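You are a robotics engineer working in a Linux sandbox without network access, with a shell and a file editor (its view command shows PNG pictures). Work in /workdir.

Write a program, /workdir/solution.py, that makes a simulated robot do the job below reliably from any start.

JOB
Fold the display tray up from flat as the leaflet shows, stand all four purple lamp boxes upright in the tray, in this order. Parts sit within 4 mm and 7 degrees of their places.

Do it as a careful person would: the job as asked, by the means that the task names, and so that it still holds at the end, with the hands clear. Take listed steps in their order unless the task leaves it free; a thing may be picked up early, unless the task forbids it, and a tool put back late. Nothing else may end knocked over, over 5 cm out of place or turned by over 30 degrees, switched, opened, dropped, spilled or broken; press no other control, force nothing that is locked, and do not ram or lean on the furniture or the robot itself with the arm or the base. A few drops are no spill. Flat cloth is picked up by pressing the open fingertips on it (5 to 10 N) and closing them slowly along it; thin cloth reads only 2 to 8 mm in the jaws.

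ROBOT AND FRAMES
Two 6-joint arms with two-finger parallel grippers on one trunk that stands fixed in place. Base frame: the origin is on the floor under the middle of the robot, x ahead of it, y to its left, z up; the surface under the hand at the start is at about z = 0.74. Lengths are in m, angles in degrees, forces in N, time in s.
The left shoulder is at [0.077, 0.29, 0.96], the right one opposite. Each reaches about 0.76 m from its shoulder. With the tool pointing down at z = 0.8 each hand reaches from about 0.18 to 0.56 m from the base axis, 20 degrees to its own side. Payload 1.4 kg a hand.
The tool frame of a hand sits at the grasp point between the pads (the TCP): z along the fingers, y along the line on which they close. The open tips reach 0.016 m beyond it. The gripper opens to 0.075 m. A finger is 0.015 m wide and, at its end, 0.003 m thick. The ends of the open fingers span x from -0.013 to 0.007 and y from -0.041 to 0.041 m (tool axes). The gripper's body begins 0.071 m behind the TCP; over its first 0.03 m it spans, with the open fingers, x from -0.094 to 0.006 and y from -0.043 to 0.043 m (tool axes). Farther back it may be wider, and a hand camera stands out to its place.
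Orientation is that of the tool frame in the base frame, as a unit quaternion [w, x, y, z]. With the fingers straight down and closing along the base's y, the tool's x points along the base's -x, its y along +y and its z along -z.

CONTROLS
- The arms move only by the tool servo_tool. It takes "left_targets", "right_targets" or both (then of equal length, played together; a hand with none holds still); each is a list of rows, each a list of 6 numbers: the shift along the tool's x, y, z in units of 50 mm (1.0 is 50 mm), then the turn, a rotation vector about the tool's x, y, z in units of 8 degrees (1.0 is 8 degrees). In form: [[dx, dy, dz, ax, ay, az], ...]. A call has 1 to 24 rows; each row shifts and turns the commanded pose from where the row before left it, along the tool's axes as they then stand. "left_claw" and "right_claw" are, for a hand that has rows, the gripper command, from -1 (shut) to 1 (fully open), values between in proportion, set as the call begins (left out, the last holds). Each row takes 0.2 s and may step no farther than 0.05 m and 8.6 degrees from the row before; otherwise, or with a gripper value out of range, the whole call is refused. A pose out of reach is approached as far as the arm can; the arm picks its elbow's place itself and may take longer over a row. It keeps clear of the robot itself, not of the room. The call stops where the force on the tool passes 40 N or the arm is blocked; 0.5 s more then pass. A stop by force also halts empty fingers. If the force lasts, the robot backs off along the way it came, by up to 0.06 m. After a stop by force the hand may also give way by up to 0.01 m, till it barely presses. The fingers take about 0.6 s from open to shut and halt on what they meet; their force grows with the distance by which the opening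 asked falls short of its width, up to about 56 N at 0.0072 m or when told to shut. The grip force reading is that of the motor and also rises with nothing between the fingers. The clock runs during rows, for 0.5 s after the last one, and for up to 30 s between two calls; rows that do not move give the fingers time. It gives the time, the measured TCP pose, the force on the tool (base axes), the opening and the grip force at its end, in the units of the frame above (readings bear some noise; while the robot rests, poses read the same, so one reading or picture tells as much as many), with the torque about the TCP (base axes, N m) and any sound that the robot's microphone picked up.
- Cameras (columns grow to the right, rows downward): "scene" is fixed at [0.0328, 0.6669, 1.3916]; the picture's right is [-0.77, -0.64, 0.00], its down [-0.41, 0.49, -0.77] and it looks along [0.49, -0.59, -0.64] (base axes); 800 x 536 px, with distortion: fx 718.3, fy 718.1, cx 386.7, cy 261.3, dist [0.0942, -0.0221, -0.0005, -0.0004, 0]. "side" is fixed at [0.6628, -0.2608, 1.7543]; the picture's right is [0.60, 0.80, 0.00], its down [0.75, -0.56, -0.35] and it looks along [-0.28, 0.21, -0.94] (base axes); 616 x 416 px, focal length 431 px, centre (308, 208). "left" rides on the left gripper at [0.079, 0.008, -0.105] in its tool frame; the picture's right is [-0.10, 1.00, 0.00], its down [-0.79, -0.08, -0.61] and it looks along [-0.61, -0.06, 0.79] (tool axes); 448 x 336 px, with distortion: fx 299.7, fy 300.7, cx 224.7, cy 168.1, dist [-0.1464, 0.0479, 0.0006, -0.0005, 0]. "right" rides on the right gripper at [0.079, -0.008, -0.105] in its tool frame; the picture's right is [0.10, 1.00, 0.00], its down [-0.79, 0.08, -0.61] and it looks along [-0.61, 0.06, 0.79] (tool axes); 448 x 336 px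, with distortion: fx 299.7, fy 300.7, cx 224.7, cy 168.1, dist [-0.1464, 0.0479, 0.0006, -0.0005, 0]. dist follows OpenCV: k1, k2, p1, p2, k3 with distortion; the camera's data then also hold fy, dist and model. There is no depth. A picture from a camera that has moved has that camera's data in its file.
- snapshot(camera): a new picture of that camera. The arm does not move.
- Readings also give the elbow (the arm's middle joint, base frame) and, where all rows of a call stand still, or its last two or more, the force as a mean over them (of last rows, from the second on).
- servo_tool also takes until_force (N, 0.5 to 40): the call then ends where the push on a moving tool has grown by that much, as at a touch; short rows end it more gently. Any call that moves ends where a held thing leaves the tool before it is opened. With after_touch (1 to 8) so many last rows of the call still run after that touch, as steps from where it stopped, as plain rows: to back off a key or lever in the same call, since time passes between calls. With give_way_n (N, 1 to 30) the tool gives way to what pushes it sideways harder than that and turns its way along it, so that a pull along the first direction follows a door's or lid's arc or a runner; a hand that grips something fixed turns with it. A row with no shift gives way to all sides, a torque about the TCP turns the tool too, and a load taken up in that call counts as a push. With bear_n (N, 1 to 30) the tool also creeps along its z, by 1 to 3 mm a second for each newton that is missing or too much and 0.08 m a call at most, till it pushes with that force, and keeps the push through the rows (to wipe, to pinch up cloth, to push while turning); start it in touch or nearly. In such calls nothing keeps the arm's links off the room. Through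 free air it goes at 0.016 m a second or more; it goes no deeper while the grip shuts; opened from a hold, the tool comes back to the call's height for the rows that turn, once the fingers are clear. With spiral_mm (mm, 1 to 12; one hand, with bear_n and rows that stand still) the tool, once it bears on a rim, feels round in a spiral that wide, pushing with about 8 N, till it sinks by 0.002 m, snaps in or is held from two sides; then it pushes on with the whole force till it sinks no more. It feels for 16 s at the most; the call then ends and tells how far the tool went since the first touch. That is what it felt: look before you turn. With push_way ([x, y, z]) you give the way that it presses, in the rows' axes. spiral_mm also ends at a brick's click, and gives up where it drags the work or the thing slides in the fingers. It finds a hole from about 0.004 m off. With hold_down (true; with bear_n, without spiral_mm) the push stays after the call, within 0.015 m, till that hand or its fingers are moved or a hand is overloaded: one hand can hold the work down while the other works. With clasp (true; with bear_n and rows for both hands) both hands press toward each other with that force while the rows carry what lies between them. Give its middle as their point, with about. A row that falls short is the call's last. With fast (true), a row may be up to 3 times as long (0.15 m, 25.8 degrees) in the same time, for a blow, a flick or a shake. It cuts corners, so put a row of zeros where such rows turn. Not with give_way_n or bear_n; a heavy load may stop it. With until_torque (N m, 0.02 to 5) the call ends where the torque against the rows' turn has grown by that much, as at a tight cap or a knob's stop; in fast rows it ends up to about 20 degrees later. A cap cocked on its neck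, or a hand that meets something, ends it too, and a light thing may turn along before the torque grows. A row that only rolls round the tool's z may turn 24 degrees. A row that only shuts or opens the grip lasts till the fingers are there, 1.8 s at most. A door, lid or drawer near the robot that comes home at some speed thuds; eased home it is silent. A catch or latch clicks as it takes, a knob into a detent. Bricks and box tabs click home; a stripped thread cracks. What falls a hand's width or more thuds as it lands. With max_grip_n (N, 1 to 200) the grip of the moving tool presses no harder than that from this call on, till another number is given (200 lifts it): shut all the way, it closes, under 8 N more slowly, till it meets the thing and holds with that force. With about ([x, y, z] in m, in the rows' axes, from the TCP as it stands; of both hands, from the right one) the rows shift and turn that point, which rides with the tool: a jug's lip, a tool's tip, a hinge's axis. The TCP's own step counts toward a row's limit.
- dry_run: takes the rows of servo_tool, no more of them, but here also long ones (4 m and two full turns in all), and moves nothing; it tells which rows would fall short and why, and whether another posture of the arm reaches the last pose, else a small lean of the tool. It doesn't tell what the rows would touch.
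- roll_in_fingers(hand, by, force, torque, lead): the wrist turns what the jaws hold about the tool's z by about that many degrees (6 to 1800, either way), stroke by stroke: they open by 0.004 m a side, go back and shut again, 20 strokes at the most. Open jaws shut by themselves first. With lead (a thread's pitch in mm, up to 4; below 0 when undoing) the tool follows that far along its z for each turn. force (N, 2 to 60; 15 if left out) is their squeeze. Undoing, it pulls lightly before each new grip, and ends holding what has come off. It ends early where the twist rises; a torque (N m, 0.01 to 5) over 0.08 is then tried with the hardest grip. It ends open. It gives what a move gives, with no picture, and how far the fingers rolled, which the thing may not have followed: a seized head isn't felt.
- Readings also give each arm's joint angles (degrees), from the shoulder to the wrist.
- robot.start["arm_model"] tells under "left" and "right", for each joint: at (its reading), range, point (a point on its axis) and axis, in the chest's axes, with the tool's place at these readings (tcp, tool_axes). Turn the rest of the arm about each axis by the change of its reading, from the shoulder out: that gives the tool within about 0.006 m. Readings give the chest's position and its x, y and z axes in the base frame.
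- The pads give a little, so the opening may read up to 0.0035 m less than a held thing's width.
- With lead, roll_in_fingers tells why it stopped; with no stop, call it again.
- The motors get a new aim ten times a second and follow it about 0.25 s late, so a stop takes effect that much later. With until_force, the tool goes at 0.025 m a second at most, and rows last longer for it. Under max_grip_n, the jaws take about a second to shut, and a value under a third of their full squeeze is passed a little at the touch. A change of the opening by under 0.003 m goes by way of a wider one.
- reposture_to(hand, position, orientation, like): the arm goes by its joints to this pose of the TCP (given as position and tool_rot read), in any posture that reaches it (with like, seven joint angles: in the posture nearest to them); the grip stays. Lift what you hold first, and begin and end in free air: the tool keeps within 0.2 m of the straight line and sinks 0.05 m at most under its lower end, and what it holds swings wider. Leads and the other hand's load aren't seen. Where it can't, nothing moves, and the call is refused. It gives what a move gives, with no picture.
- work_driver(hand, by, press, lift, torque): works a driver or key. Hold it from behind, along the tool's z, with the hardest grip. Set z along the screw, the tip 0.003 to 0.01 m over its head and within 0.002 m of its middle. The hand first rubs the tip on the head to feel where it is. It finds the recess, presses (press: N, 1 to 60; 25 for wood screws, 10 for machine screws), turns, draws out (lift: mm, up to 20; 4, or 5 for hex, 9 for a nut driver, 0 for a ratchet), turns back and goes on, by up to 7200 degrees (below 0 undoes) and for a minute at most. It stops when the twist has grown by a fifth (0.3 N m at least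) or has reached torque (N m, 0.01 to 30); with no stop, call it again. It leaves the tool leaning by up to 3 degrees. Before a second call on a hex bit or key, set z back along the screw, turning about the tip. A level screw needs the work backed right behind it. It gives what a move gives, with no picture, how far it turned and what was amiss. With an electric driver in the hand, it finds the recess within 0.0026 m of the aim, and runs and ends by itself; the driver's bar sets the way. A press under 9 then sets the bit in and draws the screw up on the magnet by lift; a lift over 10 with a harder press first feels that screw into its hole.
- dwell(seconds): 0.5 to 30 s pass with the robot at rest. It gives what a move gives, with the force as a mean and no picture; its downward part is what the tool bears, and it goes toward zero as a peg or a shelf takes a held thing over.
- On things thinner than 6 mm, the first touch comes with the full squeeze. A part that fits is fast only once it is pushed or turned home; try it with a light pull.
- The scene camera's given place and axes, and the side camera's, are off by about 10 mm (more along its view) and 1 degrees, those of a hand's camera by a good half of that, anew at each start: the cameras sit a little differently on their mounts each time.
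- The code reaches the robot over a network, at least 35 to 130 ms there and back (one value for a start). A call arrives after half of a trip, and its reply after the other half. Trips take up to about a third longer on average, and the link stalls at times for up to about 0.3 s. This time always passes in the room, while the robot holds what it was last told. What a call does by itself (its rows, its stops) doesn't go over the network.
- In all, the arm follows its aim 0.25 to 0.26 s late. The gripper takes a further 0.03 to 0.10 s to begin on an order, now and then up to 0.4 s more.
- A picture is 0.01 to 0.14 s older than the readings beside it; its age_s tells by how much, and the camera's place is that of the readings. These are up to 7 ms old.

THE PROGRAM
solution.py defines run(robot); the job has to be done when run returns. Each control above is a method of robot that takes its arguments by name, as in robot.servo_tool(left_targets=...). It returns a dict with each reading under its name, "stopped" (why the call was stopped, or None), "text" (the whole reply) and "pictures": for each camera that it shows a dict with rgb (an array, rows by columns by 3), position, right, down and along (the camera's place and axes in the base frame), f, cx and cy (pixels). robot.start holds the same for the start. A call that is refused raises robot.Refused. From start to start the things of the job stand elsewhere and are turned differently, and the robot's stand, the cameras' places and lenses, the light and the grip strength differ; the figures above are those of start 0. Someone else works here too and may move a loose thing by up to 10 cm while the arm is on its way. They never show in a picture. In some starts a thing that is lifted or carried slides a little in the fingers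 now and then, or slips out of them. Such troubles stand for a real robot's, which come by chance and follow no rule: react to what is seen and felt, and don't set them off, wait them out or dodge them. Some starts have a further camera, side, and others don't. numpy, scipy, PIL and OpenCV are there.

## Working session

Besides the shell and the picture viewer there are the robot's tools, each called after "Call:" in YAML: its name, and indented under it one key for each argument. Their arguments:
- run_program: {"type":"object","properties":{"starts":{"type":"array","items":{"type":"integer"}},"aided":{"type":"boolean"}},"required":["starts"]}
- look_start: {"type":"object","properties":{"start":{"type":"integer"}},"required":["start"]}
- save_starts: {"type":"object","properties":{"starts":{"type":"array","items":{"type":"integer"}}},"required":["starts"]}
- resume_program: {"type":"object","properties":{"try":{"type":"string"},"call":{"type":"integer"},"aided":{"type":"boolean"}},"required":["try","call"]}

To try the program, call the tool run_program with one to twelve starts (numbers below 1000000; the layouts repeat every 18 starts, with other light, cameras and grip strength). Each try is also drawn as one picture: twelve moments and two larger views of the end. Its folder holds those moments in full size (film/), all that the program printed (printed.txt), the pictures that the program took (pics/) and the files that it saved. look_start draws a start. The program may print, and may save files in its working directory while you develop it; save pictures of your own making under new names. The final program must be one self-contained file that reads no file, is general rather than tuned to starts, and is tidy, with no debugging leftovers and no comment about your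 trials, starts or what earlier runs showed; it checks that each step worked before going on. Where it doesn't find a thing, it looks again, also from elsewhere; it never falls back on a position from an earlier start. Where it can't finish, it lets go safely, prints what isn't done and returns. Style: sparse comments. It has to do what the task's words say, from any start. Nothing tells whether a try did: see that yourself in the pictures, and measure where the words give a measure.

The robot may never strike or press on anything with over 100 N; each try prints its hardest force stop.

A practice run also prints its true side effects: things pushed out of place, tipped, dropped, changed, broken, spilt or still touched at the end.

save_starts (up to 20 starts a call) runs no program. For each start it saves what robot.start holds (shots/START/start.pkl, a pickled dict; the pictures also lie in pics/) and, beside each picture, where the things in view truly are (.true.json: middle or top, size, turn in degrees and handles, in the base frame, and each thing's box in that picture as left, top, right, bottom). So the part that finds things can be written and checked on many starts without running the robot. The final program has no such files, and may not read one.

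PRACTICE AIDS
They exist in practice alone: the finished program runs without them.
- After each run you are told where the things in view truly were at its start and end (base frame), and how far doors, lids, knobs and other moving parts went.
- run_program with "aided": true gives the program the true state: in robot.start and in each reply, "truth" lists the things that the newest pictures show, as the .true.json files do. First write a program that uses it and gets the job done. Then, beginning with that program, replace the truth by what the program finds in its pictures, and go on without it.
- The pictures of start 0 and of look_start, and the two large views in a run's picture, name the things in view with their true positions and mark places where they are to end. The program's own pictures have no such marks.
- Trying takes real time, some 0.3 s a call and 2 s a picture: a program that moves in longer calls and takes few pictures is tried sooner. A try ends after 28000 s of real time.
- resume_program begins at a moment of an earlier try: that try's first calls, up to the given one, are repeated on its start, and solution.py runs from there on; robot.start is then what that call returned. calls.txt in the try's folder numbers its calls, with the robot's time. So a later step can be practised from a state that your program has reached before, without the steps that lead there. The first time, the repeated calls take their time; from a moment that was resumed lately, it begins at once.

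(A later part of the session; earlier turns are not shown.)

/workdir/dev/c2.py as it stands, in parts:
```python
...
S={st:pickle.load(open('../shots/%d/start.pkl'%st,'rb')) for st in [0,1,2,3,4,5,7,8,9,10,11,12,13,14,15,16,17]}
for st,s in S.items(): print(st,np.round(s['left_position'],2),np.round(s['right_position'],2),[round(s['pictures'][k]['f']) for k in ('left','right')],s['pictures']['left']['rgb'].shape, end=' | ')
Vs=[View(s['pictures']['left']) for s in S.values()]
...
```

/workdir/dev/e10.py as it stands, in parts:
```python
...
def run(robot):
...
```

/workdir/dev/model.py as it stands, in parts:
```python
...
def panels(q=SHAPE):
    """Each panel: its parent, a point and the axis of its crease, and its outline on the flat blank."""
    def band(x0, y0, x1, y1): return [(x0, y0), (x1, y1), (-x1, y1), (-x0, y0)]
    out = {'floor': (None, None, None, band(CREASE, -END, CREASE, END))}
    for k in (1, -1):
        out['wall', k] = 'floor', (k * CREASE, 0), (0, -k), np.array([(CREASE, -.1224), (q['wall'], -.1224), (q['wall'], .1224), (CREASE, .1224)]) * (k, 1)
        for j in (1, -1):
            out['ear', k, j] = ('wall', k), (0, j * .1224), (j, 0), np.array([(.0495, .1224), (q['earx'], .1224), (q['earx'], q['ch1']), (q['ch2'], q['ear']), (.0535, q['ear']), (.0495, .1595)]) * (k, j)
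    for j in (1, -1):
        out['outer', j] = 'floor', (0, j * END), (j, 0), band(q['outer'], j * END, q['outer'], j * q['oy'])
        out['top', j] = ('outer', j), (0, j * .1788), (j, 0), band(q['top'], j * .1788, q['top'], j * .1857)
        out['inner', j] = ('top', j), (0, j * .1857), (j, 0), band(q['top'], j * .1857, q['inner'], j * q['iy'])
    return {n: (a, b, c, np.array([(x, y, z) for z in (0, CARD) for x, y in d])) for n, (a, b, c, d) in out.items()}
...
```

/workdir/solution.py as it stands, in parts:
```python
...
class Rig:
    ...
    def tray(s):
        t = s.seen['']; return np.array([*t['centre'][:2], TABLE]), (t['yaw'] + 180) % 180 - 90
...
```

```bash
mkdir -p /workdir/src && cd /workdir/src && cat > s1_arm.py <<'E'
"""Folds the display tray as the leaflet shows, then stands the four lamp boxes in it."""
from itertools import product

import cv2
import numpy as np
from scipy.optimize import least_squares
from scipy.spatial.transform import Rotation

TABLE = 0.74
OPEN = 0.075
UP = np.array([0.0, 0.0, 1.0])
TIP = np.array([0.0, 0.0, 0.016])
WRIST = np.array([-0.0442, 0.0, -0.1663])
UPPER_ARM, FOREARM, CUFF, ELBOW_BEND, STRETCH = 0.264, 0.2523, 0.074, 13.76, 0.5145
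JOINT_LIMITS = np.array([140, 115, 172, 86.5, 86.5, 116])
STIFFNESS = np.array([80, 80, 80, 10, 10, 10])


class Unfinished(Exception):
    pass


# ---------------------------------------------------------------- geometry

def turn(x=0, y=0, z=0):
    return cv2.Rodrigues(np.radians([x, y, z]))[0]


def angles(R):
    return np.degrees(Rotation.from_matrix(R).as_rotvec())


def down(yaw=0, lean=0):
    """Fingers down, the hand leaning toward its camera's side."""
    return turn(z=yaw) @ np.diag([-1.0, 1, -1]) @ turn(y=-lean)


def length(v):
    return np.linalg.norm(v, axis=-1)


def above(xy, height):
    return np.array([xy[0], xy[1], TABLE + height])


def placed(points, place):
    """From the frame of a thing at place (x, y, yaw) on the table to the base frame."""
    return points @ turn(z=place[2]).T + above(place, 0)


def local(xy, place):
    return (xy - place[:2]) @ turn(z=place[2])[:2, :2]


def outside(xy, place, half):
    """The distance from a rectangle on the table, below zero inside it."""
    d = np.abs(local(xy, place)) - half
    return length(np.maximum(d, 0)) + np.minimum(d.max(-1), 0)


def bearing(side, xy):
    return np.degrees(np.arctan2(xy[1] - 0.3 * side, xy[0] - 0.06))


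def solve(side, pose):
    """The six joint angles for a pose of the tool, and how far the arm must stretch for it."""
    p, R = pose
    w = p + R @ WRIST - [0.06, 0.3 * side, 0.96]
    az = np.arctan2(w[1], w[0])
    out, across = np.array([np.cos(az), np.sin(az), 0]), np.array([-np.sin(az), np.cos(az), 0])
    pitch = np.arctan2(R[:, 2] @ out, -R[2, 2])
    r, h = w @ out - 0.02 - CUFF * np.sin(pitch), w[2] + CUFF * np.cos(pitch)
    a, b, d = UPPER_ARM, FOREARM, np.clip(np.hypot(r, h), 0.05, STRETCH)
    shoulder = np.pi / 2 - np.arctan2(h, r) - np.arccos((a * a + d * d - b * b) / (2 * a * d))
    elbow = np.pi + np.radians(ELBOW_BEND) - np.arccos((a * a + b * b - d * d) / (2 * a * b))
    x0 = -out * np.cos(pitch) - UP * np.sin(pitch)
    roll = np.arctan2(-x0 @ R[:, 1], x0 @ R[:, 0])
    q = [az, shoulder, elbow, np.pi - pitch - shoulder - elbow, np.arcsin(R[:, 2] @ across), roll]
    return np.degrees(q), np.hypot(r, h)


def slack(side, pose):
    """Roughly how many degrees the arm has to spare in this pose."""
    q, stretch = solve(side, pose)
    return min((STRETCH - stretch) * 400, *(JOINT_LIMITS - np.abs(q)))


def chain(side, q):
    """The tool's pose, and each joint's axis with a point on it."""
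    az, shoulder, elbow, wrist, yaw, roll = np.radians(q)
    out, across = np.array([np.cos(az), np.sin(az), 0]), np.array([-np.sin(az), np.cos(az), 0])

    def ray(a):
        return out * np.sin(a) + UP * np.cos(a)

    cuff, ahead = ray(shoulder + elbow + wrist), ray(shoulder + elbow + wrist - np.pi / 2)
    links = [[0.06, 0.3 * side, 0.96], 0.02 * out, UPPER_ARM * ray(shoulder),
             FOREARM * ray(shoulder + elbow - np.radians(ELBOW_BEND)), CUFF * cuff, np.zeros(3)]
    points = np.cumsum(links, axis=0)
    z, y = cuff * np.cos(yaw) + across * np.sin(yaw), across * np.cos(yaw) - cuff * np.sin(yaw)
    R = np.array([y * np.sin(roll) - ahead * np.cos(roll), y * np.cos(roll) + ahead * np.sin(roll), z]).T
    return (points[-1] - R @ WRIST, R), np.array([UP, across, across, across, ahead, z]), points


def forward(side, q):
    return chain(side, q)[0]


# ---------------------------------------------------------------- moving

class Rig:
    def __init__(self, robot):
        self.robot, self.last, self.clicks = robot, robot.start, 0
        self.hands = self.left, self.right = Hand(self, "left", 1), Hand(self, "right", -1)

    def call(self, control, **args):
        self.last = getattr(self.robot, control)(**args)
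        self.clicks += "click" in str(self.last.get("heard", ""))
        trace_reply(self)  #D

    def play(self, ways, width=None, step=0.04, wait=0, **args):
        """Moves the hands together through their poses; False if they didn't get to the end."""
        rows = {hand: hand.rows(way, step) for hand, way in ways.items()}
        count = max(1, wait + max(map(len, rows.values())))
        for first in range(0, count, 24):
            for hand, own in rows.items():
                args[hand.name + "_targets"] = (own + [[0.0] * 6] * count)[first:min(first + 24, count)]
                if width is not None:
                    args[hand.name + "_claw"] = float(np.clip(2 * width / OPEN - 1, -1, 1))
            self.call("servo_tool", **args)
            stopped = self.last["stopped"]
            if stopped or any("as far as" in key or "short" in key for key in self.last):
                for hand in self.hands if stopped else rows:
                    hand.aim, hand.in_step = hand.reading, False
                return False
        return True

    def travel(self, goals, height=0.13, **args):
        """Takes the hands through free air, their tips this high on the way."""
        self.play({hand: hand.route(goal, height) for hand, goal in goals.items()}, **args)
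        for hand, goal in goals.items():
            if not hand.in_step:
                hand.regain(goal)

    def dwell(self, seconds):
        self.call("dwell", seconds=seconds)


class Hand:
    """One arm. Poses are true ones; the joints' errors found by its camera are taken off each command."""

    def __init__(self, rig, name, side):
        self.rig, self.name, self.side = rig, name, side
        self.errors, self.mount = np.zeros(9), None
        self.aim, self.in_step = self.reading, False

    @property
    def reading(self):
        w, *v = self.rig.last[self.name + "_tool_rot"]
        return np.array(self.rig.last[self.name + "_position"], float), Rotation.from_quat([*v, w]).as_matrix()

    @property
    def pose(self):
        return forward(self.side, solve(self.side, self.reading)[0] + self.errors[:6])

    @property
    def width(self):
        return self.rig.last[self.name + "_grip_width"]

    @property
    def other(self):
        return self.rig.right if self.side > 0 else self.rig.left

    def command(self, pose):
        q = solve(self.side, pose)[0] - self.errors[:6]
        return forward(self.side, np.clip(q, -JOINT_LIMITS, JOINT_LIMITS))

    def at(self, point, R, force=(0, 0, 0), spot=TIP):
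        """The pose to ask for so that this spot of the tool is at the point and pushes with the force."""
        trace_reach(self, point, R, spot)  #D
        q = solve(self.side, (point - R @ spot, R))[0]
        _, axes, pivots = chain(self.side, q)
        return forward(self.side, q + np.degrees(np.cross(axes, point - pivots) @ force / STIFFNESS))

    def rows(self, way, step):
        rows = []
        for goal in way:
            (p, R), self.aim = self.aim, self.command(goal)
            shift, swing = self.aim[0] - p, angles(R.T @ self.aim[1])
            n = max(1, int(np.ceil(max(length(shift) / step, length(swing) / 8))))
            for _ in range(n):
                rows.append(np.r_[R.T @ shift / n / 0.05, swing / n / 8].tolist())
                R = R @ turn(*swing / n)
        return rows

    def route(self, goal, height):
        ends = [(p + UP * max(0, TABLE + height - (p + R @ TIP)[2]), R) for p, R in (self.pose, goal)]
        qa, qb = (solve(self.side, end)[0] for end in ends)
        shares = np.linspace(0, 1, 2 + int(np.abs(qb - qa).max() / 22))
        return [(ends[0][0] * (1 - t) + ends[1][0] * t, forward(self.side, qa * (1 - t) + qb * t)[1])
                for t in shares] + [goal]

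    def regain(self, goal):
        """After a stop the commanded pose is only roughly known; a move by joints sets it anew."""
        p, R = self.command(goal)
        x, y, z, w = Rotation.from_matrix(R).as_quat().tolist()
        try:
            self.rig.call("reposture_to", hand=self.name, position=p.tolist(), orientation=[w, x, y, z])
            self.aim, self.in_step = (p, R), True
        except self.rig.robot.Refused:
            trace("REFUSED reposture", self.name, p)  #D
            self.go(goal)

    def go(self, *way, **args):
        return self.rig.play({self: way}, **args)

    def travel(self, goal, height=0.13, **args):
        self.rig.travel({self: goal}, height, **args)

    def rest(self):
        goal = np.array([0.28, 0.36 * self.side, TABLE + 0.22]), down(-45 * self.side)
        if length(self.pose[0] - goal[0]) > 0.03:
            self.travel(goal)

    def view(self):
        return View(self.rig.robot.snapshot(camera=self.name)["pictures"][self.name], self)


class Work:
    """A hand in the tray's frame, which is mirrored for the right hand so that +y is its own end."""

    def __init__(self, hand, place):
        self.hand, self.origin = hand, above(place, 0)
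        self.mirror = np.diag([1.0, hand.side, 1.0])
        self.axes = turn(z=place[2]) @ self.mirror

    def at(self, point, R, force=(0, 0, 0), spot=TIP):
        return self.hand.at(self.origin + self.axes @ point, self.axes @ R @ self.mirror,
                            self.axes @ force, self.mirror @ spot)

    def point(self, spot=TIP):
        p, R = self.hand.pose
        return self.axes.T @ (p + R @ self.mirror @ spot - self.origin)

    def rot(self):
        return self.axes.T @ self.hand.pose[1] @ self.mirror

    def load(self):
        last, name = self.hand.rig.last, self.hand.name
        force = last.get(name + "_mean force", last[name + "_wrist_force"])
        return self.axes.T @ force, self.hand.side * self.axes.T @ last[name + "_moment"]


E
cat > s2_see.py <<'E'
# ---------------------------------------------------------------- pictures

FINGER_END = np.array([0.007, 0.0, 0.016])


class View:
    """An undistorted picture of a hand camera, with what its colours stand for."""

    def __init__(self, picture, hand):
        rgb, pad = np.asarray(picture["rgb"]), 20
        h, w = rgb.shape[:2]
        self.focal = np.array([picture["f"], picture.get("fy", picture["f"])], np.float32)
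        self.centre = np.array([picture["cx"] + pad, picture["cy"] + pad], np.float32)
        before, after = (np.vstack([np.c_[np.diag(self.focal), self.centre - d], UP]) for d in (pad, 0))
        u, v = cv2.initUndistortRectifyMap(before, np.array(picture.get("dist", [0] * 5), float), None, after,
                                           (w + 2 * pad, h + 2 * pad), cv2.CV_32FC1)
        valid = (u > 0.5) & (u < w - 1.5) & (v > 0.5) & (v < h - 1.5)
        rgb = cv2.remap(rgb, u, v, cv2.INTER_LINEAR, borderMode=cv2.BORDER_REPLICATE).astype(np.float32)
        r, g, b = cv2.split(cv2.GaussianBlur(rgb, (0, 0), 0.7))
        self.valid, self.red, self.light, self.tint = valid.astype(np.float32), r, g, g - r
        self.green = (g - r) / (g + r + 12)
        self.table = self.valid * (self.green > 0.18) * (g > 70)
        self.purple = self.valid * (b > 1.15 * (g + 8)) * (r > 0.85 * g)
        self.card = self.valid * (self.green < 0.12) * (g > 75) * (1 - self.purple) - self.table
        self.brown = self.valid * (r - b) / (r + b + 30)
        p, R = hand.reading
        self.hand, self.q = hand, solve(hand.side, (p, R))[0]
        axes = Rotation.from_matrix(np.array([picture["right"], picture["down"], picture["along"]]).T).as_matrix()
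        self.given_mount = R.T @ (picture["position"] - p), R.T @ axes
        self.settle()

    def camera(self, errors):
        p, R = forward(self.hand.side, self.q + errors[:6])
        place, axes = self.hand.mount or self.given_mount
        tilt = turn(*errors[6:])
        return p + R @ (FINGER_END + tilt @ (place - FINGER_END)), R @ tilt @ axes

    def settle(self):
        self.p, self.R = self.camera(self.hand.errors)

    def pixel(self, seen):
        return seen[..., :2] / np.maximum(seen[..., 2:], 0.02) * self.focal + self.centre

    def project(self, points, camera=None):
        p, R = camera or (self.p, self.R)
        return self.pixel((points - p) @ R)

    def at(self, image, points):
        return sample(image, self.project(points))

    def search(self, image, points, weights, place, span, step, turns):
        """The place near the given one at which a thing's weighted points score best in the image."""
        nx, ny = np.round(np.broadcast_to(span, 2) / step).astype(int)
        shifts = step * np.array(list(product(range(-nx, nx + 1), range(-ny, ny + 1), [0])), float)
        moved, best = (shifts @ self.R).astype(np.float32), (-np.inf, place)
        for d in turns:
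            seen = ((placed(points, place + UP * d) - self.p) @ self.R).astype(np.float32)
            scores = sample(image, self.pixel(seen + moved[:, None])) @ weights
            if scores.max() > best[0]:
                best = scores.max(), place + shifts[scores.argmax()] + UP * d
        return best

    def edges(self, at, normal, reach):
        """Where, along each normal, card gives way to green."""
        steps = np.arange(-reach - 4, reach + 4.5, 0.5)
        line, side = at[:, None] + steps[:, None] * normal[:, None], normal[:, None, ::-1] * (1, -1)
        tint, red, green, valid = (sum(sample(image, line + d * side) for d in (-1.5, 0, 1.5)) / 3
                                   for image in (self.tint, self.red, self.green, self.valid))
        rise = tint[:, 10:-6] - tint[:, 6:-10]
        good = ((green[:, 14:-2] > 0.14) & (green[:, 2:-14] < 0.55 * green[:, 14:-2])
                & (np.maximum(red[:, :-16], red[:, 4:-12]) > red[:, 14:-2] + 30)
                & (valid[:, :-16] + valid[:, 16:] > 1.99))
        a, b, c = rise[:, :-2], rise[:, 1:-1], rise[:, 2:]
        score = b * (good[:, 1:-1] & (b >= a) & (b > c) & (b > 12)) * (1 - 0.6 * np.abs(steps[9:-9]) / reach)
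        best = np.arange(len(at)), score.argmax(1)
        return score[best] > 0, steps[9:-9][best[1]] + (0.25 * (a - c) / np.minimum(a - 2 * b + c, -1e-6))[best]


def sample(image, uv):
    flat = np.atleast_2d(uv[..., 0]).astype(np.float32), np.atleast_2d(uv[..., 1]).astype(np.float32)
    return cv2.remap(image, *flat, cv2.INTER_LINEAR).reshape(uv.shape[:-1])


def find_mount(views):
    """Where the camera truly sits on the hand, from the open fingertips: they are dark in all pictures."""
    light = np.max([np.minimum(v.light / np.percentile(v.light, 60), 1) for v in views], axis=0)
    view, (place, axes) = views[0], views[0].given_mount
    tips, found = FINGER_END + np.outer([-1, 1], [0, OPEN / 2 + 0.0015, 0]), []
    for u, v in np.round(view.project(tips, (place, axes))).astype(int):
        patch = cv2.resize(light[v - 50:v + 70, u - 50:u + 50], None, fx=4, fy=4)
        dark = patch < (np.percentile(patch, 4) + np.median(patch[:40])) / 2
        count, labels, stats, _ = cv2.connectedComponentsWithStats(dark.astype(np.uint8))
        if count < 2 or stats[1:, 4].max() < 500:
            return None
        rows, cols = np.nonzero(labels == 1 + stats[1:, 4].argmax())
        top = np.sort(rows)[30]
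        found.append([u - 50 + (cols[rows < top + 16].mean() - 1.5) / 4, v - 50 + (top - 1.5) / 4])

    def mount(x):
        return place + x[:3] / 1000, axes @ turn(z=x[3])

    x = least_squares(lambda x: np.r_[(view.project(tips, mount(x)) - found).ravel(), x[3] * 0.8], np.zeros(4)).x
    trace("mount", view.hand.name, x)  #D
    return mount(x) if length(x[:3]) < 40 else None


# ---------------------------------------------------------------- the tray

CARD, CREASE, WALL_EDGE, EAR_HINGE, END, FLAP_EDGE = 0.003, 0.0466, 0.0994, 0.1224, 0.1257, 0.237
FRONT, BACK = -1, 1


def panels():
    """Each panel: its parent, a point and the axis of its crease, and its outline on the flat blank."""
    def band(x0, y0, x1, y1):
        return np.array([(x0, y0), (x1, y1), (-x1, y1), (-x0, y0)])

    wall = np.array([(CREASE, -EAR_HINGE), (WALL_EDGE, -EAR_HINGE), (WALL_EDGE, EAR_HINGE), (CREASE, EAR_HINGE)])
    ear = np.array([(0.0495, EAR_HINGE), (0.0969, EAR_HINGE), (0.0969, 0.1389),
                    (0.0816, 0.1647), (0.0535, 0.1647), (0.0495, 0.1595)])
    table = {("floor",): (None, (0, 0), (0, 0), band(CREASE, -END, CREASE, END))}
    for k in (FRONT, BACK):
        table["wall", k] = ("floor",), (k * CREASE, 0), (0, -k), wall * (k, 1)
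        for j in (1, -1):
            table["ear", k, j] = ("wall", k), (0, j * EAR_HINGE), (j, 0), ear * (k, j)
    for j in (1, -1):
        table["outer", j] = ("floor",), (0, j * END), (j, 0), band(0.0479, END, 0.0479, 0.1795) * (1, j)
        table["top", j] = ("outer", j), (0, j * 0.1788), (j, 0), band(0.0436, 0.1788, 0.0436, 0.1857) * (1, j)
        table["inner", j] = ("top", j), (0, j * 0.1857), (j, 0), band(0.0436, 0.1857, 0.0407, FLAP_EDGE) * (1, j)
    return table


class Shape:
    """The tray as thin prisms on hinges, with points along all their edges."""

    def __init__(self):
        self.panels = panels()
        self.names = list(self.panels)
        self.planes, edges = [], []
        for n, (*_, ring) in enumerate(self.panels.values()):
            planes = [(0, 0, -1, 0), (0, 0, 1, CARD)]
            for a, b in zip(ring, np.roll(ring, -1, axis=0)):
                along, count = (b - a) / length(b - a), int(length(b - a) / 0.005)
                out = along[::-1] * (1, -1)
                out *= np.sign(out @ (a - ring.mean(axis=0)))
                planes.append((*out, 0, out @ a))
                edges += [(n, *(a + (b - a) * (i + 0.5) / count), z, *along, 0)
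                          for i in range(count) for z in (0, CARD)]
            self.planes.append(np.array(planes))
        edges = np.array(edges)
        self.owner, self.spots, self.ways = edges[:, 0].astype(int), edges[:, 1:4], edges[:, 4:]

    def frames(self, folds):
        frames = {None: (np.eye(3), np.zeros(3))}
        for (name, (parent, point, axis, _)), angle in zip(self.panels.items(), [0, *folds]):
            (R, t), hinge, c = frames[parent], turn(*np.multiply(axis, angle)), np.array([*point, CARD / 2])
            frames[name] = R @ hinge, t + R @ (c - hinge @ c)
        return (np.array([frames[name][i] for name in self.names]) for i in (0, 1))

    def points(self, folds, which=slice(None)):
        """The edge points, and the way that their edges run."""
        R, t = (part[self.owner[which]] for part in self.frames(folds))
        return np.einsum("nij,nj->ni", R, self.spots[which]) + t, np.einsum("nij,nj->ni", R, self.ways[which])

    def cast(self, folds, eye, through):
        """Which panel's bare card each ray meets first; -1 for the table and the long walls' green print."""
        nearest, met = np.full(len(through), np.inf), np.full(len(through), -1)
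        for n, (R, t, planes) in enumerate(zip(*self.frames(folds), self.planes)):
            closing = (through - eye) @ R @ planes[:, :3].T + 1e-12
            far = (planes[:, 3] - planes[:, :3] @ R.T @ (eye - t)) / closing
            entry = np.where(closing < 0, far, -np.inf)
            first = entry.max(axis=1)
            hit = (first < np.where(closing > 0, far, np.inf).min(axis=1)) & (first < nearest) & (first > 0)
            printed = (entry.argmax(axis=1) == 0) & (self.names[n][0] == "wall")
            nearest[hit], met[hit] = first[hit], np.where(printed, -1, n)[hit]
        return met

    def outline(self, folds, eye):
        """The edge points that show against green from the eye, and their outward normals."""
        points, ways = self.points(folds)
        normals = np.cross(ways, points - eye)
        normals /= length(normals)[:, None]
        a, b = (self.cast(folds, eye, points + d * normals) for d in (0.0004, -0.0004))
        which = np.nonzero((a == self.owner) & (b < 0) | (b == self.owner) & (a < 0))[0]
        normals = normals[which] * np.where(a[which] < 0, 1, -1)[:, None]
        clear = self.cast(folds, eye, points[which] + 0.004 * normals) < 0
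        return which[clear], points[which[clear]], normals[clear]


class Tray:
    """What is known of the tray's place and creases. The arms' errors are estimated along with them."""
    PLACE, FOLDS = slice(18, 21), slice(21, None)

    def __init__(self, hands):
        self.shape = Shape()
        self.state = np.zeros(33)
        self.doubt = np.diag(np.array([0.7, 0.6, 0.7, 1.5, 1.3, 1.3, 0.6, 0.6, 0.6] * 2 + [0.1, 0.1, 20] + [0.3] * 12) ** 2)
        self.slots = {hand: np.arange(9) + 9 * i for i, hand in enumerate(hands)}

    @property
    def place(self):
        return self.state[self.PLACE].copy()

    def index(self, name):
        return 20 + self.shape.names.index(name)

    def angle(self, *name):
        return self.state[self.index(name)]

    def expect(self, name, angle, spread=5):
        i = self.index(name)
        self.doubt[i] = self.doubt[:, i] = 0
        self.state[i], self.doubt[i, i] = angle, spread ** 2

    def touched(self, spread=0.01):
        self.doubt[self.PLACE, self.PLACE] += np.diag(np.square([spread, spread, spread * 300]))

    def eye(self, view, place):
        return (view.p - above(place, 0)) @ turn(z=place[2])

    def match(self, view, state, span, step, turns, eye=None):
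        """The place near that of the state at which the outline has card inside it and green outside."""
        place = state[self.PLACE]
        _, points, normals = self.shape.outline(state[self.FOLDS], self.eye(view, place) if eye is None else eye)
        every = 3 if step > 0.006 else 1
        points, normals = points[::every], normals[::every] * 0.8 * step
        weights = np.repeat([every, -every], len(points)).astype(np.float32)
        return view.search(view.card, np.vstack([points - normals, points + normals]), weights, place, span, step, turns)

    def discover(self, view):
        state = self.state.copy()
        state[self.PLACE] = 0.46, 0, 0
        return self.match(view, state, (0.2, 0.32), 0.012, np.arange(-90, 90, 6), eye=5 * UP)

    def observe(self, view, unsure=(), span=0.13):
        """Takes in a picture; False if the tray doesn't show in it. The unsure creases may have any angle."""
        guess = self.state.copy()
        guess[self.PLACE] = self.match(view, guess, span, 0.009, np.arange(-6, 7) * 4)[1]
        for name in unsure:
            trials = []
            for guess[self.index(name)] in range(0, 101, 5):
                trials.append((*self.match(view, guess, 0.01, 0.005, (-2, 0, 2)), guess[self.index(name)]))
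            _, guess[self.PLACE], guess[self.index(name)] = max(trials, key=lambda trial: trial[0])
            self.expect(name, guess[self.index(name)])
        guess[self.PLACE] = self.match(view, guess, 0.009, 0.003, np.arange(-3, 4))[1]
        own = self.slots[view.hand]
        self.doubt[own[:6], own[:6]] += np.square([0.05, 0.08, 0.08, 0.2, 0.2, 0.2])
        for moved in (0.001, 0.05):
            self.touched(moved)
            state, doubt, surprise, hits, share = self.fit(view, guess)
            if surprise < 20:
                break
        trace_fit(self, view, state, surprise, hits, share, moved)  #D
        if hits < 40 or share < 0.55 or surprise > 60:
            return False
        self.state, self.doubt = state, doubt
        for hand, slots in self.slots.items():
            hand.errors = state[slots]
        view.settle()
        return True

    def fit(self, view, state):
        """An iterated Kalman step that lays the outline on the edges in the picture."""
        own, root = self.slots[view.hand], np.linalg.cholesky(self.doubt)
        nudges = np.diag(np.r_[[0.01] * 18, 1e-5, 1e-5, [0.01] * 13])
        for reach in (10, 6, 4, 3):
            camera, place = view.camera(state[own]), state[self.PLACE]
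            which, points, normals = self.shape.outline(state[self.FOLDS], self.eye(view, place))
            at = view.project(placed(points, place), camera)
            way = view.project(placed(points + 1e-4 * self.shape.points(state[self.FOLDS], which)[1], place), camera) - at
            normal = way[:, ::-1] * (1, -1) / length(way)[:, None]
            normal *= np.sign((normal * (view.project(placed(points + 1e-3 * normals, place), camera) - at)).sum(1))[:, None]
            found, shift = view.edges(at, normal, reach)
            if found.sum() < 20:
                return state, self.doubt, 0, 0, 0
            shown = (np.abs(sample(view.card, at + 4 * normal)) > 0.9) & (np.abs(sample(view.card, at - 4 * normal)) > 0.9)
            which, normal = which[found], normal[found]
            goal = (at[found] * normal).sum(1) + shift[found] - 0.4

            def miss(x):
                edge = placed(self.shape.points(x[self.FOLDS], which)[0], x[self.PLACE])
                return (view.project(edge, view.camera(x[own])) * normal).sum(1) - goal

            left, slopes = miss(state), np.zeros((len(which), len(state)))
            for i in (*own, *range(18, len(state))):
                slopes[:, i] = (miss(state + nudges[i]) - left) / nudges[i, i]
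            prior, slopes, residual = left + slopes @ (self.state - state), slopes @ root, left
            for _ in range(6):
                weights = 0.4 / (1 + (5 * residual / reach) ** 2) / max(1, reach / 4) ** 2
                inverse = np.linalg.inv(slopes.T * weights @ slopes + np.eye(len(state)))
                change = -inverse @ (slopes.T * weights @ prior)
                residual = prior + slopes @ change
            state = self.state + root @ change
        hits = np.abs(residual) < 1.5
        view.debug = at, shown, found, residual  #D
        return state, root @ inverse @ root.T, change @ change, hits.sum(), hits[shown[found]].sum() / max(1, shown.sum())


E
```

```text
(no output)
```

```bash
cd /workdir/src; ls -la; wc -l *.py; tail -5 s2_see.py
```

```text
total 36
drwxr-xr-x 2 agent agent  4096 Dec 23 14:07 .
drwxr-xr-x 9 agent agent  4096 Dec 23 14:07 ..
-rw-r--r-- 1 agent agent  9924 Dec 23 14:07 s1_arm.py
-rw-r--r-- 1 agent agent 15940 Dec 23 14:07 s2_see.py
  253 s1_arm.py
  298 s2_see.py
  551 total
        hits = np.abs(residual) < 1.5
        view.debug = at, shown, found, residual  #D
        return state, root @ inverse @ root.T, change @ change, hits.sum(), hits[shown[found]].sum() / max(1, shown.sum())
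```

```bash
cd /workdir/src && cat > t1.py <<'E'
import pickle,time
old={}; exec(open('../dev/lib1.py').read(),old)
exec(open('s1_arm.py').read()); exec(open('s2_see.py').read())
np.set_printoptions(precision=2,suppress=True,linewidth=200)
q=np.array([-20,50,80,40,-20,70.]); a=forward(1,q); b=old['forward'](1,q); print(np.abs(a[0]-b[0]).max(),np.abs(a[1]-b[1]).max(),solve(1,a))
_,ax,pv=chain(1,q); print(np.abs(np.cross(ax,a[0]-pv).T-old['jacobian'](1,*a)[:3]).max())
def trace(*a): print(*a)
def trace_fit(tr,view,state,surprise,hits,share,moved):
    print(view.hand.name,'sur %.0f hits %d share %.2f'%(surprise,hits,share),moved,'err',(state[18:20]-T[:2])*1000,(state[20]-T[2]).round(1),state[tr.slots[view.hand]])
class R_: pass
for st in (14,16):
    D=pickle.load(open('../runs/036_start%d/data.pkl'%st,'rb')); t=D['truth']['']; T=np.array([*t['centre'][:2],(t['yaw']+180)%180-90])
    rb=R_(); rb.start=D['start']; rig=Rig(rb); views=[]
    for s in D['shots']:
        h=getattr(rig,s['hand']); x,y,z,w=Rotation.from_matrix(s['pose'][1]).as_quat()
        rig.last={**rig.last,h.name+'_position':s['pose'][0],h.name+'_tool_rot':[w,x,y,z]}
        if s['width']>.07: views.append(View(s['pic'],h))
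    for h in rig.hands:
        own=[v for v in views if v.hand is h]; h.mount=find_mount(own); find_mount(own[:5]); find_mount(own[5:10])
    for v in views: v.settle()
    tr=Tray(rig.hands); t0=time.time(); f=[tr.discover(v) for v in views[:4]]; print(f,time.time()-t0)
    tr.state[18:21]=max(f,key=lambda e:e[0])[1]; t0=time.time()
    for v in views[::2]: v.settle(); tr.observe(v)
    print(time.time()-t0,tr.state[21:])
E
python3 t1.py
```

```text
1.1102230246251565e-16 3.122502256758253e-16 (array([-20.,  50.,  80.,  40., -20.,  70.]), np.float64(0.4324629800222606))
1.0755285551056204e-16
mount left [-0.5  -3.34  6.77 -0.37]
mount left [-0.59 -3.42  6.62 -0.15]
mount left [-1.02 -3.56  6.49 -0.38]
mount right [ 8.42 -2.2  -0.71  0.1 ]
mount right [ 8.37 -2.15 -0.75 -0.13]
mount right [ 8.4  -2.61 -1.14  0.14]
[(np.float32(380.9297), array([ 0.46,  0.  , 12.  ])), (np.float32(404.26172), array([ 0.46,  0.  , 12.  ])), (np.float32(435.88184), array([ 0.46,  0.  , 12.  ])), (np.float32(435.8672), array([ 0.46,  0.  , 12.  ]))] 2.668679714202881
left sur 1 hits 91 share 0.99 0.001 err [ 7.97 -2.13] 2.5 [ 0.   -0.2  -0.16  0.07  0.76 -0.   -0.15 -0.08 -0.  ]
left sur 1 hits 109 share 0.98 0.001 err [4.16 2.9 ] 1.6 [ 0.   -0.27 -0.1   0.55  1.35  0.27 -0.18 -0.19  0.06]
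left sur 6 hits 260 share 0.97 0.001 err [-3.4   3.38] 0.4 [ 0.02 -0.21  0.18  0.45  1.7   1.11  0.07 -0.17  0.32]
left sur 3 hits 144 share 0.98 0.001 err [-2.07  4.63] 0.1 [ 0.01 -0.2   0.06  0.32  1.73  1.13 -0.04 -0.03  0.25]
left sur 3 hits 169 share 0.99 0.001 err [-1.1   4.03] 0.0 [ 0.01 -0.22 -0.02  0.39  2.    1.18 -0.08  0.08  0.32]
left sur 5 hits 159 share 0.97 0.001 err [-0.58  5.68] 0.1 [-0.04 -0.17  0.07 -0.11  1.94  0.98 -0.06  0.13  0.31]
left sur 2 hits 140 share 0.98 0.001 err [-0.05  5.48] 0.2 [-0.04 -0.25  0.14  0.03  1.82  1.13 -0.05  0.12  0.3 ]
right sur 1 hits 95 share 0.96 0.001 err [1.03 6.56] 0.5 [-0.24 -0.17 -0.15 -0.17  0.65  0.96 -0.12  0.02  0.2 ]
right sur 2 hits 125 share 0.98 0.001 err [-2.16  2.92] 0.0 [-0.34 -0.18 -0.14  0.59  0.58  1.65 -0.04 -0.13  0.33]
right sur 5 hits 271 share 0.96 0.001 err [-3.84  1.46] -0.1 [-0.45 -0.08 -0.06  0.56  0.25  1.75 -0.08 -0.24  0.23]
right sur 8 hits 147 share 0.76 0.001 err [-2.12 -0.17] 0.1 [-0.36 -0.06  0.07  0.72  0.27  1.71 -0.21 -0.44  0.17]
right sur 3 hits 178 share 0.99 0.001 err [-1.14  0.94] 0.0 [-0.3  -0.14  0.    0.73  0.11  1.78 -0.2  -0.32  0.12]
right sur 4 hits 177 share 0.99 0.001 err [-1.12  0.56] -0.0 [-0.23 -0.12  0.17  0.21  0.17  2.03 -0.2  -0.26  0.1 ]
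right sur 1 hits 153 share 0.97 0.001 err [-0.62  0.78] -0.0 [-0.24 -0.19  0.27  0.31  0.24  1.92 -0.2  -0.27  0.11]
2.5047528743743896 [-0.08  0.02  0.05 -0.06 -0.02 -0.04  0.05  0.03  0.02  0.03  0.03  0.02]
mount left [-4.26 -3.26 17.23  0.19]
mount left [-4.38 -3.32 17.17  0.39]
mount left [-4.87 -4.03 17.67  0.21]
mount right [ 5.88 -8.87 -8.73  0.57]
mount right [ 5.82 -8.75 -8.51  0.5 ]
mount right [ 6.27 -8.98 -8.61  0.54]
[(np.float32(365.61914), array([ 0.38, -0.01, -6.  ])), (np.float32(403.59375), array([ 0.38, -0.01, -6.  ])), (np.float32(472.08398), array([ 0.36,  0.  , -6.  ])), (np.float32(501.03223), array([ 0.36,  0.  , -6.  ]))] 2.7585175037384033
left sur 0 hits 89 share 0.98 0.001 err [  6.32 -11.47] 3.2 [ 0.   -0.02  0.03  0.69 -0.19 -0.    0.01  0.1  -0.  ]
left sur 2 hits 110 share 0.96 0.001 err [-4.17 -2.91] 2.3 [ 0.04 -0.28  0.12  2.26  0.13  0.2  -0.11 -0.08  0.05]
left sur 7 hits 286 share 0.96 0.001 err [-11.01  -0.05] 1.1 [ 0.06 -0.02  0.34  1.96  0.52  1.33  0.25 -0.06  0.33]
left sur 5 hits 162 share 0.97 0.001 err [-9.57  2.68] 0.5 [ 0.07  0.06  0.18  2.25  0.67  1.71  0.33 -0.08  0.36]
left sur 2 hits 163 share 0.98 0.001 err [-8.68  1.89] 0.4 [0.09 0.05 0.07 2.29 0.89 1.65 0.3  0.   0.41]
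left sur 4 hits 173 share 0.96 0.001 err [-7.68  2.35] 0.7 [0.07 0.21 0.06 1.88 0.93 1.3  0.3  0.05 0.43]
left sur 3 hits 182 share 0.99 0.001 err [-6.96  2.21] 0.8 [0.06 0.12 0.05 2.05 0.73 1.39 0.31 0.04 0.42]
right sur 1 hits 95 share 0.99 0.001 err [-5.94  2.33] 1.1 [ 0.28 -0.39 -0.35  0.21  0.76  0.2  -0.02 -0.05  0.01]
right sur 3 hits 117 share 0.97 0.001 err [-2.34  5.39] 1.8 [ 0.26 -0.31 -0.36 -0.68  0.89 -0.63  0.17 -0.13 -0.2 ]
right sur 5 hits 291 share 0.93 0.001 err [-2.57  5.45] 1.8 [ 0.32  0.08 -0.39 -0.76  0.72 -0.35  0.07 -0.41 -0.24]
right sur 3 hits 125 share 0.99 0.001 err [-1.4   5.46] 2.1 [ 0.39  0.09 -0.55 -0.81  0.9  -0.28  0.27 -0.61 -0.28]
right sur 3 hits 148 share 0.99 0.001 err [0.35 6.63] 2.0 [ 0.51  0.07 -0.67 -0.73  0.76 -0.18  0.3  -0.48 -0.39]
right sur 9 hits 137 share 0.89 0.001 err [0.42 5.35] 2.1 [ 0.66  0.18 -0.63 -1.4   0.74  0.12  0.25 -0.43 -0.38]
right sur 4 hits 121 share 0.99 0.001 err [1.44 6.85] 1.9 [ 0.68  0.08 -0.54 -1.29  0.73  0.03  0.23 -0.46 -0.37]
2.400019645690918 [-0.05  0.04  0.   -0.17 -0.04  0.01  0.06  0.05  0.04  0.02  0.02  0.02]
```

```bash
cd /workdir/src && cat > s3_room.py <<'E'
# ---------------------------------------------------------------- the table and the boxes

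SIDE, TALL, GRIP_DEPTH = 0.054, 0.097, 0.018
CELL = 0.005
GRID = np.stack(np.meshgrid(np.arange(0.1, 0.8, CELL), np.arange(-0.7, 0.7, CELL), indexing="ij"), axis=-1)


def level(xy, height):
    return np.concatenate([xy, np.full_like(xy[..., :1], TABLE + height)], axis=-1)


def cell(image, xy):
    return sample(np.float32(image), ((xy - GRID[0, 0]) / CELL)[..., ::-1])


def locate_boxes(views, count, known=()):
    """Roughly where boxes stand: columns that show purple in some pictures and green in none."""
    purple, found = [view.purple.copy() for view in views], list(known)
    block = np.array(list(product((-0.045, 0.045), (-0.045, 0.045), (-0.005, TALL + 0.015))))
    columns = [[view.project(level(GRID, z)) for z in (0.012, 0.035, 0.06, 0.085)] for view in views]
    shown = sum(sample(np.abs(view.card) + view.purple, uv) for view, own in zip(views, columns) for uv in own)
    against = sum(sample(view.table + 0.3 * (view.card > 0), uv) for view, own in zip(views, columns) for uv in own)
    while len(found) < len(known) + count:
        for (view, mask), box in product(zip(views, purple), found):
            corners = placed(block, box)
            if ((corners - view.p) @ view.R)[:, 2].min() > 0.03:
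                cv2.fillConvexPoly(mask, cv2.convexHull(view.project(corners).astype(np.int32)), 0)
        votes = sum(sample(mask, uv) for mask, own in zip(purple, columns) for uv in own)
        score = cv2.blur(np.float32((votes - against) / (shown + 3)), (7, 7))
        trace("box score %.2f" % score.max(), GRID.reshape(-1, 2)[score.argmax()])  #D
        if score.max() < 0.1:
            break
        found.append(np.r_[GRID.reshape(-1, 2)[score.argmax()], 0])
    return found[len(known):]


def find_face(view, near, span, height=TALL, half=(SIDE / 2, SIDE / 2), turns=np.arange(0, 90, 7.5)):
    """A box's upper face, which is lit brighter than its sides: how well it shows (0 to 1), and its place."""
    image = view.purple * np.minimum(view.red / np.percentile(view.light[view.table > 0], 50), 1).astype(np.float32)
    ring = np.array([p for t in np.linspace(-0.85, 0.85, 10) for s in (-1, 1) for p in ((t, s), (s, t))])
    weights = np.repeat(np.float32([1, -1]) / len(ring), len(ring))
    for step, margin in ((0.004, 0.004), (0.0007, 0.0015)):
        points = np.vstack([np.c_[ring * np.add(half, d), np.full(len(ring), height)] for d in (-margin, margin)])
        score, near = view.search(image, points, weights, near, span, step, turns)
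        span, turns = 0.005, np.arange(-6, 6.1, 1.5)
    return score, near


def grip_pose(box, yaw, lean, lift=0.0, back=0.0):
    """The hand on an upright box, or drawn back from it along the fingers."""
    R = down(yaw, lean)
    return above(box, TALL - GRIP_DEPTH + lift) - back * R[:, 2], R


def grip_slack(side, xy, yaw, lean):
    poses = grip_pose(xy, yaw, lean, lift=0.012), grip_pose(xy, yaw, lean, back=0.06)
    clear_of_trunk = ((poses[1][0] + poses[1][1] @ [0.079, 0, -0.105])[0] - 0.15) * 200
    return min(clear_of_trunk, *(slack(side, pose) for pose in poses))


class Bench:
    """Where the table has been seen free, and where the boxes stand that are not yet in the tray."""

    def __init__(self):
        self.seen, self.boxes = np.zeros(GRID.shape[:2], bool), []

    def note(self, view):
        self.seen |= (view.at(view.table, level(GRID, 0)) > 0.9) & (length(GRID - view.p[:2]) < 0.55)

    def front_edge(self):
        middle = self.seen[:, np.abs(GRID[0, :, 1]) < 0.25].mean(axis=1)
        return GRID[np.argmax(middle > 0.4 * middle.max()), 0, 0]

    def room(self, tray_place):
        """How far each cell is from anything that is not table: its edges, the leaflet, what is still unseen."""
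        free = self.seen | (outside(GRID, tray_place, (WALL_EDGE, FLAP_EDGE)) < 0.015)
        for box in self.boxes:
            free |= length(GRID - box[:2]) < 0.045
        free = cv2.morphologyEx(np.uint8(free), cv2.MORPH_CLOSE, np.ones((5, 5)))
        return cv2.distanceTransform(np.pad(free, 1), cv2.DIST_L2, 5)[1:-1, 1:-1] * CELL

    def distance(self, xy, but=None):
        return np.min([length(xy - box[:2]) for box in self.boxes if box is not but] + [length(xy) + 1], axis=0)

    def crowding(self, box, xy, yaw, lean):
        """How far the open fingers or the camera would reach into other boxes."""
        p, R = grip_pose(xy, yaw, lean)
        parts = [(p + R @ [x, y, 0], 0.008) for x in (-0.015, 0.005) for y in (-0.046, 0.046)]
        camera = p + R @ [0.079, 0, -0.105]
        parts += [(camera, 0.035)] * int(camera[2] < TABLE + TALL + 0.03)
        return max(0, *(0.038 + size - self.distance(point[:2], box) for point, size in parts))

    def lane(self, box, goal, tray_place, tray_height):
        """A low way for a carried box, straight or by one turning point, and how high it must be lifted."""
        vias = np.vstack([(box[:2] + goal) / 2, GRID[::6, ::6].reshape(-1, 2)])
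        t = np.linspace(0, 1, 16)[:, None, None]
        lanes = np.concatenate([box[:2] + t * (vias - box[:2]), vias + t * (goal - vias)])
        heights = np.maximum((self.distance(lanes, box) < 0.088) * (TALL + 0.006),
                             (outside(lanes, tray_place, (CREASE, END)) < 0.045) * tray_height).max(axis=0)
        astray = np.maximum(0, 0.045 - cell(self.room(tray_place), lanes)).mean(axis=0)
        best = np.argmin(length(vias - box[:2]) + length(vias - goal) + 4 * heights + 100 * astray)
        return [vias[best], goal], heights[best] + 0.014


class Carrier:
    """One hand taking up one upright box, and carrying it."""

    def __init__(self, bench, box, hand, yaw, lean):
        self.bench, self.box, self.hand, self.yaw, self.lean = bench, box, hand, yaw, lean
        self.offset, self.sight = np.zeros(3), None

    def pose(self, xy, yaw, lift):
        p, R = grip_pose(xy, yaw, self.lean, lift)
        return p + turn(z=yaw) @ self.offset, R

    def holds(self):
        return abs(self.hand.width - SIDE) < 0.006

    def take(self):
        hand, goal = self.hand, grip_pose(self.box, self.yaw, self.lean)
        hand.go(goal, step=0.015, wait=1)
        if length(hand.pose[0] - goal[0]) < 0.012:
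            hand.go(width=0, wait=5, max_grip_n=25)
            if self.holds():
                score, place = find_face(hand.view(), self.box, 0.016)
                p, R = hand.pose
                if score > 0.3:
                    self.box[:] = place
                self.offset = turn(z=-self.yaw) @ (p - grip_pose(self.box, self.yaw, self.lean)[0])
                self.sight = self.glance()
                trace("took", self.box, score, self.offset * 1000, hand.width)  #D
                return True
        self.leave()
        return False

    def glance(self):
        view = self.hand.view()
        top = np.array(list(product((-0.04, 0.04), (-0.04, 0.04), [TALL])))
        p, R = self.hand.pose
        held = grip_pose((0, 0), 0, self.lean)
        seen = view.project(p + (top + TABLE * UP - held[0] - self.offset) @ held[1] @ R.T)
        window = cv2.fillConvexPoly(np.zeros_like(view.purple), cv2.convexHull(seen.astype(np.int32)), 1)
        return window * view.purple

    def slid(self):
        if not self.holds():
            return True
        now = self.glance()
        overlap = (now * self.sight).sum() / max(1, np.maximum(now, self.sight).sum())
        trace("overlap %.2f" % overlap)  #D
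        return overlap < 0.8

    def carry(self, lane, height, yaw):
        """Follows the lane; the box's place is kept up to date in case it gets away."""
        stops = np.array([self.box[:2], *lane])
        gone = np.r_[0, np.cumsum(length(np.diff(stops, axis=0)) + 1e-6)]
        shares = np.union1d(np.linspace(0, 1, 7), gone / gone[-1])
        way = [self.pose([np.interp(t * gone[-1], gone, c) for c in stops.T], self.yaw + t * (yaw - self.yaw), height)
               for t in shares]
        done = self.hand.go(*way, step=0.025, wait=1)
        self.box[:], self.yaw = (*self.position()[:2], yaw), yaw
        return done and self.holds()

    def position(self):
        """The middle of the held box's foot."""
        p, R = self.hand.pose
        held = grip_pose((0, 0), 0, self.lean)
        return p + R @ held[1].T @ (TABLE * UP - held[0] - self.offset)

    def set_down(self, xy, floor=0.0):
        if self.holds():
            self.hand.go(self.pose(xy, self.yaw, floor + 0.008), step=0.02)
            self.hand.go(self.pose(xy, self.yaw, floor - 0.004), step=0.006, wait=1)
            self.box[:2] = self.position()[:2]
        self.leave()

    def leave(self):
        self.hand.go(width=OPEN, wait=3, max_grip_n=200)
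        p, R = self.hand.pose
        self.hand.go((p - 0.06 * R[:, 2] + 0.015 * UP, R), step=0.02)


E
cat > s4_fold.py <<'E'
# ---------------------------------------------------------------- folding

class LongWall:
    """Raises the front or the back wall with the left hand."""
    ALONG = 0.09

    def __init__(self, hand, k):
        self.hand, self.k, self.level, self.work = hand, k, 0.0, None
        self.crease = np.array([k * CREASE, self.ALONG, CARD / 2])

    def rot(self, lean):
        return turn(y=-self.k * lean) @ down(-90, 25 if self.k == FRONT else 10)

    def lean(self):
        return -self.k * angles(self.work.rot() @ self.rot(0).T)[1]

    def inner_tip(self, width):
        return TIP + [0.004, -self.k * (width / 2 + 0.001), 0]

    def share(self):
        """From -1 with all the push on the outer fingertip to 1 with all on the inner one."""
        force, moment = self.work.load()
        return self.k * moment[1] / max(force[2], 4) / (self.hand.width / 2 + 0.001)

    def raise_from(self, place, angle):
        self.work = Work(self.hand, place)
        if angle < 6:
            self.break_crease()
        elif angle < 55:
            self.scoop()
        else:
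            self.overfold(angle)
        self.hand.go(self.work.at(self.work.point() + 0.06 * UP, self.work.rot()))

    def break_crease(self):
        """One fingertip pins the wall's root while the other catches its edge, and the hand rocks it up."""
        hand, work, lean = self.hand, self.work, self.level - 3
        middle = np.array([self.k * 0.072, self.ALONG, 0.002])

        def press(*forces, **args):
            hand.go(*[work.at(middle, self.rot(lean), -f * UP) for f in forces], **args)

        def rock(force, *leans, **args):
            hand.go(*[work.at(root, self.rot(lean + a), -force * UP, tip) for a in leans], **args)

        hand.travel(work.at(middle + 0.02 * UP, self.rot(lean)), 0.09, width=0.066, max_grip_n=200)
        press(3, step=0.008)
        middle[:2] = work.point()[:2]
        press(6, 9, 12)
        trace_work(work, "land", "lean %.1f sh %.1f" % (self.lean(), self.share()))  #D
        while self.share() < 0 and lean < 8:
            lean += 1.2 if self.share() < -0.7 else 0.6
            press(12)
        self.level = lean
        lean -= 0.4
        press(12, width=0.054)
        trace_work(work, "cl", "level %.1f lean %.1f sh %.1f" % (self.level, self.lean(), self.share()))  #D
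        middle[:2] = work.point()[:2]
        press(15, 19, 23)
        while self.share() < 0.7 and lean < self.level + 3:
            lean += 0.5
            press(23)
        hand.go(wait=4, width=0, max_grip_n=14)
        trace_work(work, "sq", "lean %.1f sh %.1f" % (self.lean(), self.share()))  #D
        tip = self.inner_tip(hand.width)
        root = np.r_[work.point(tip)[:2], 0.002]
        rock(22, 3, 9, 16)
        trace_work(work, "rock")  #D
        if hand.width > 0.044:
            rock(19, 24, 32, 39, wait=2)
            trace_work(work, "rock")  #D
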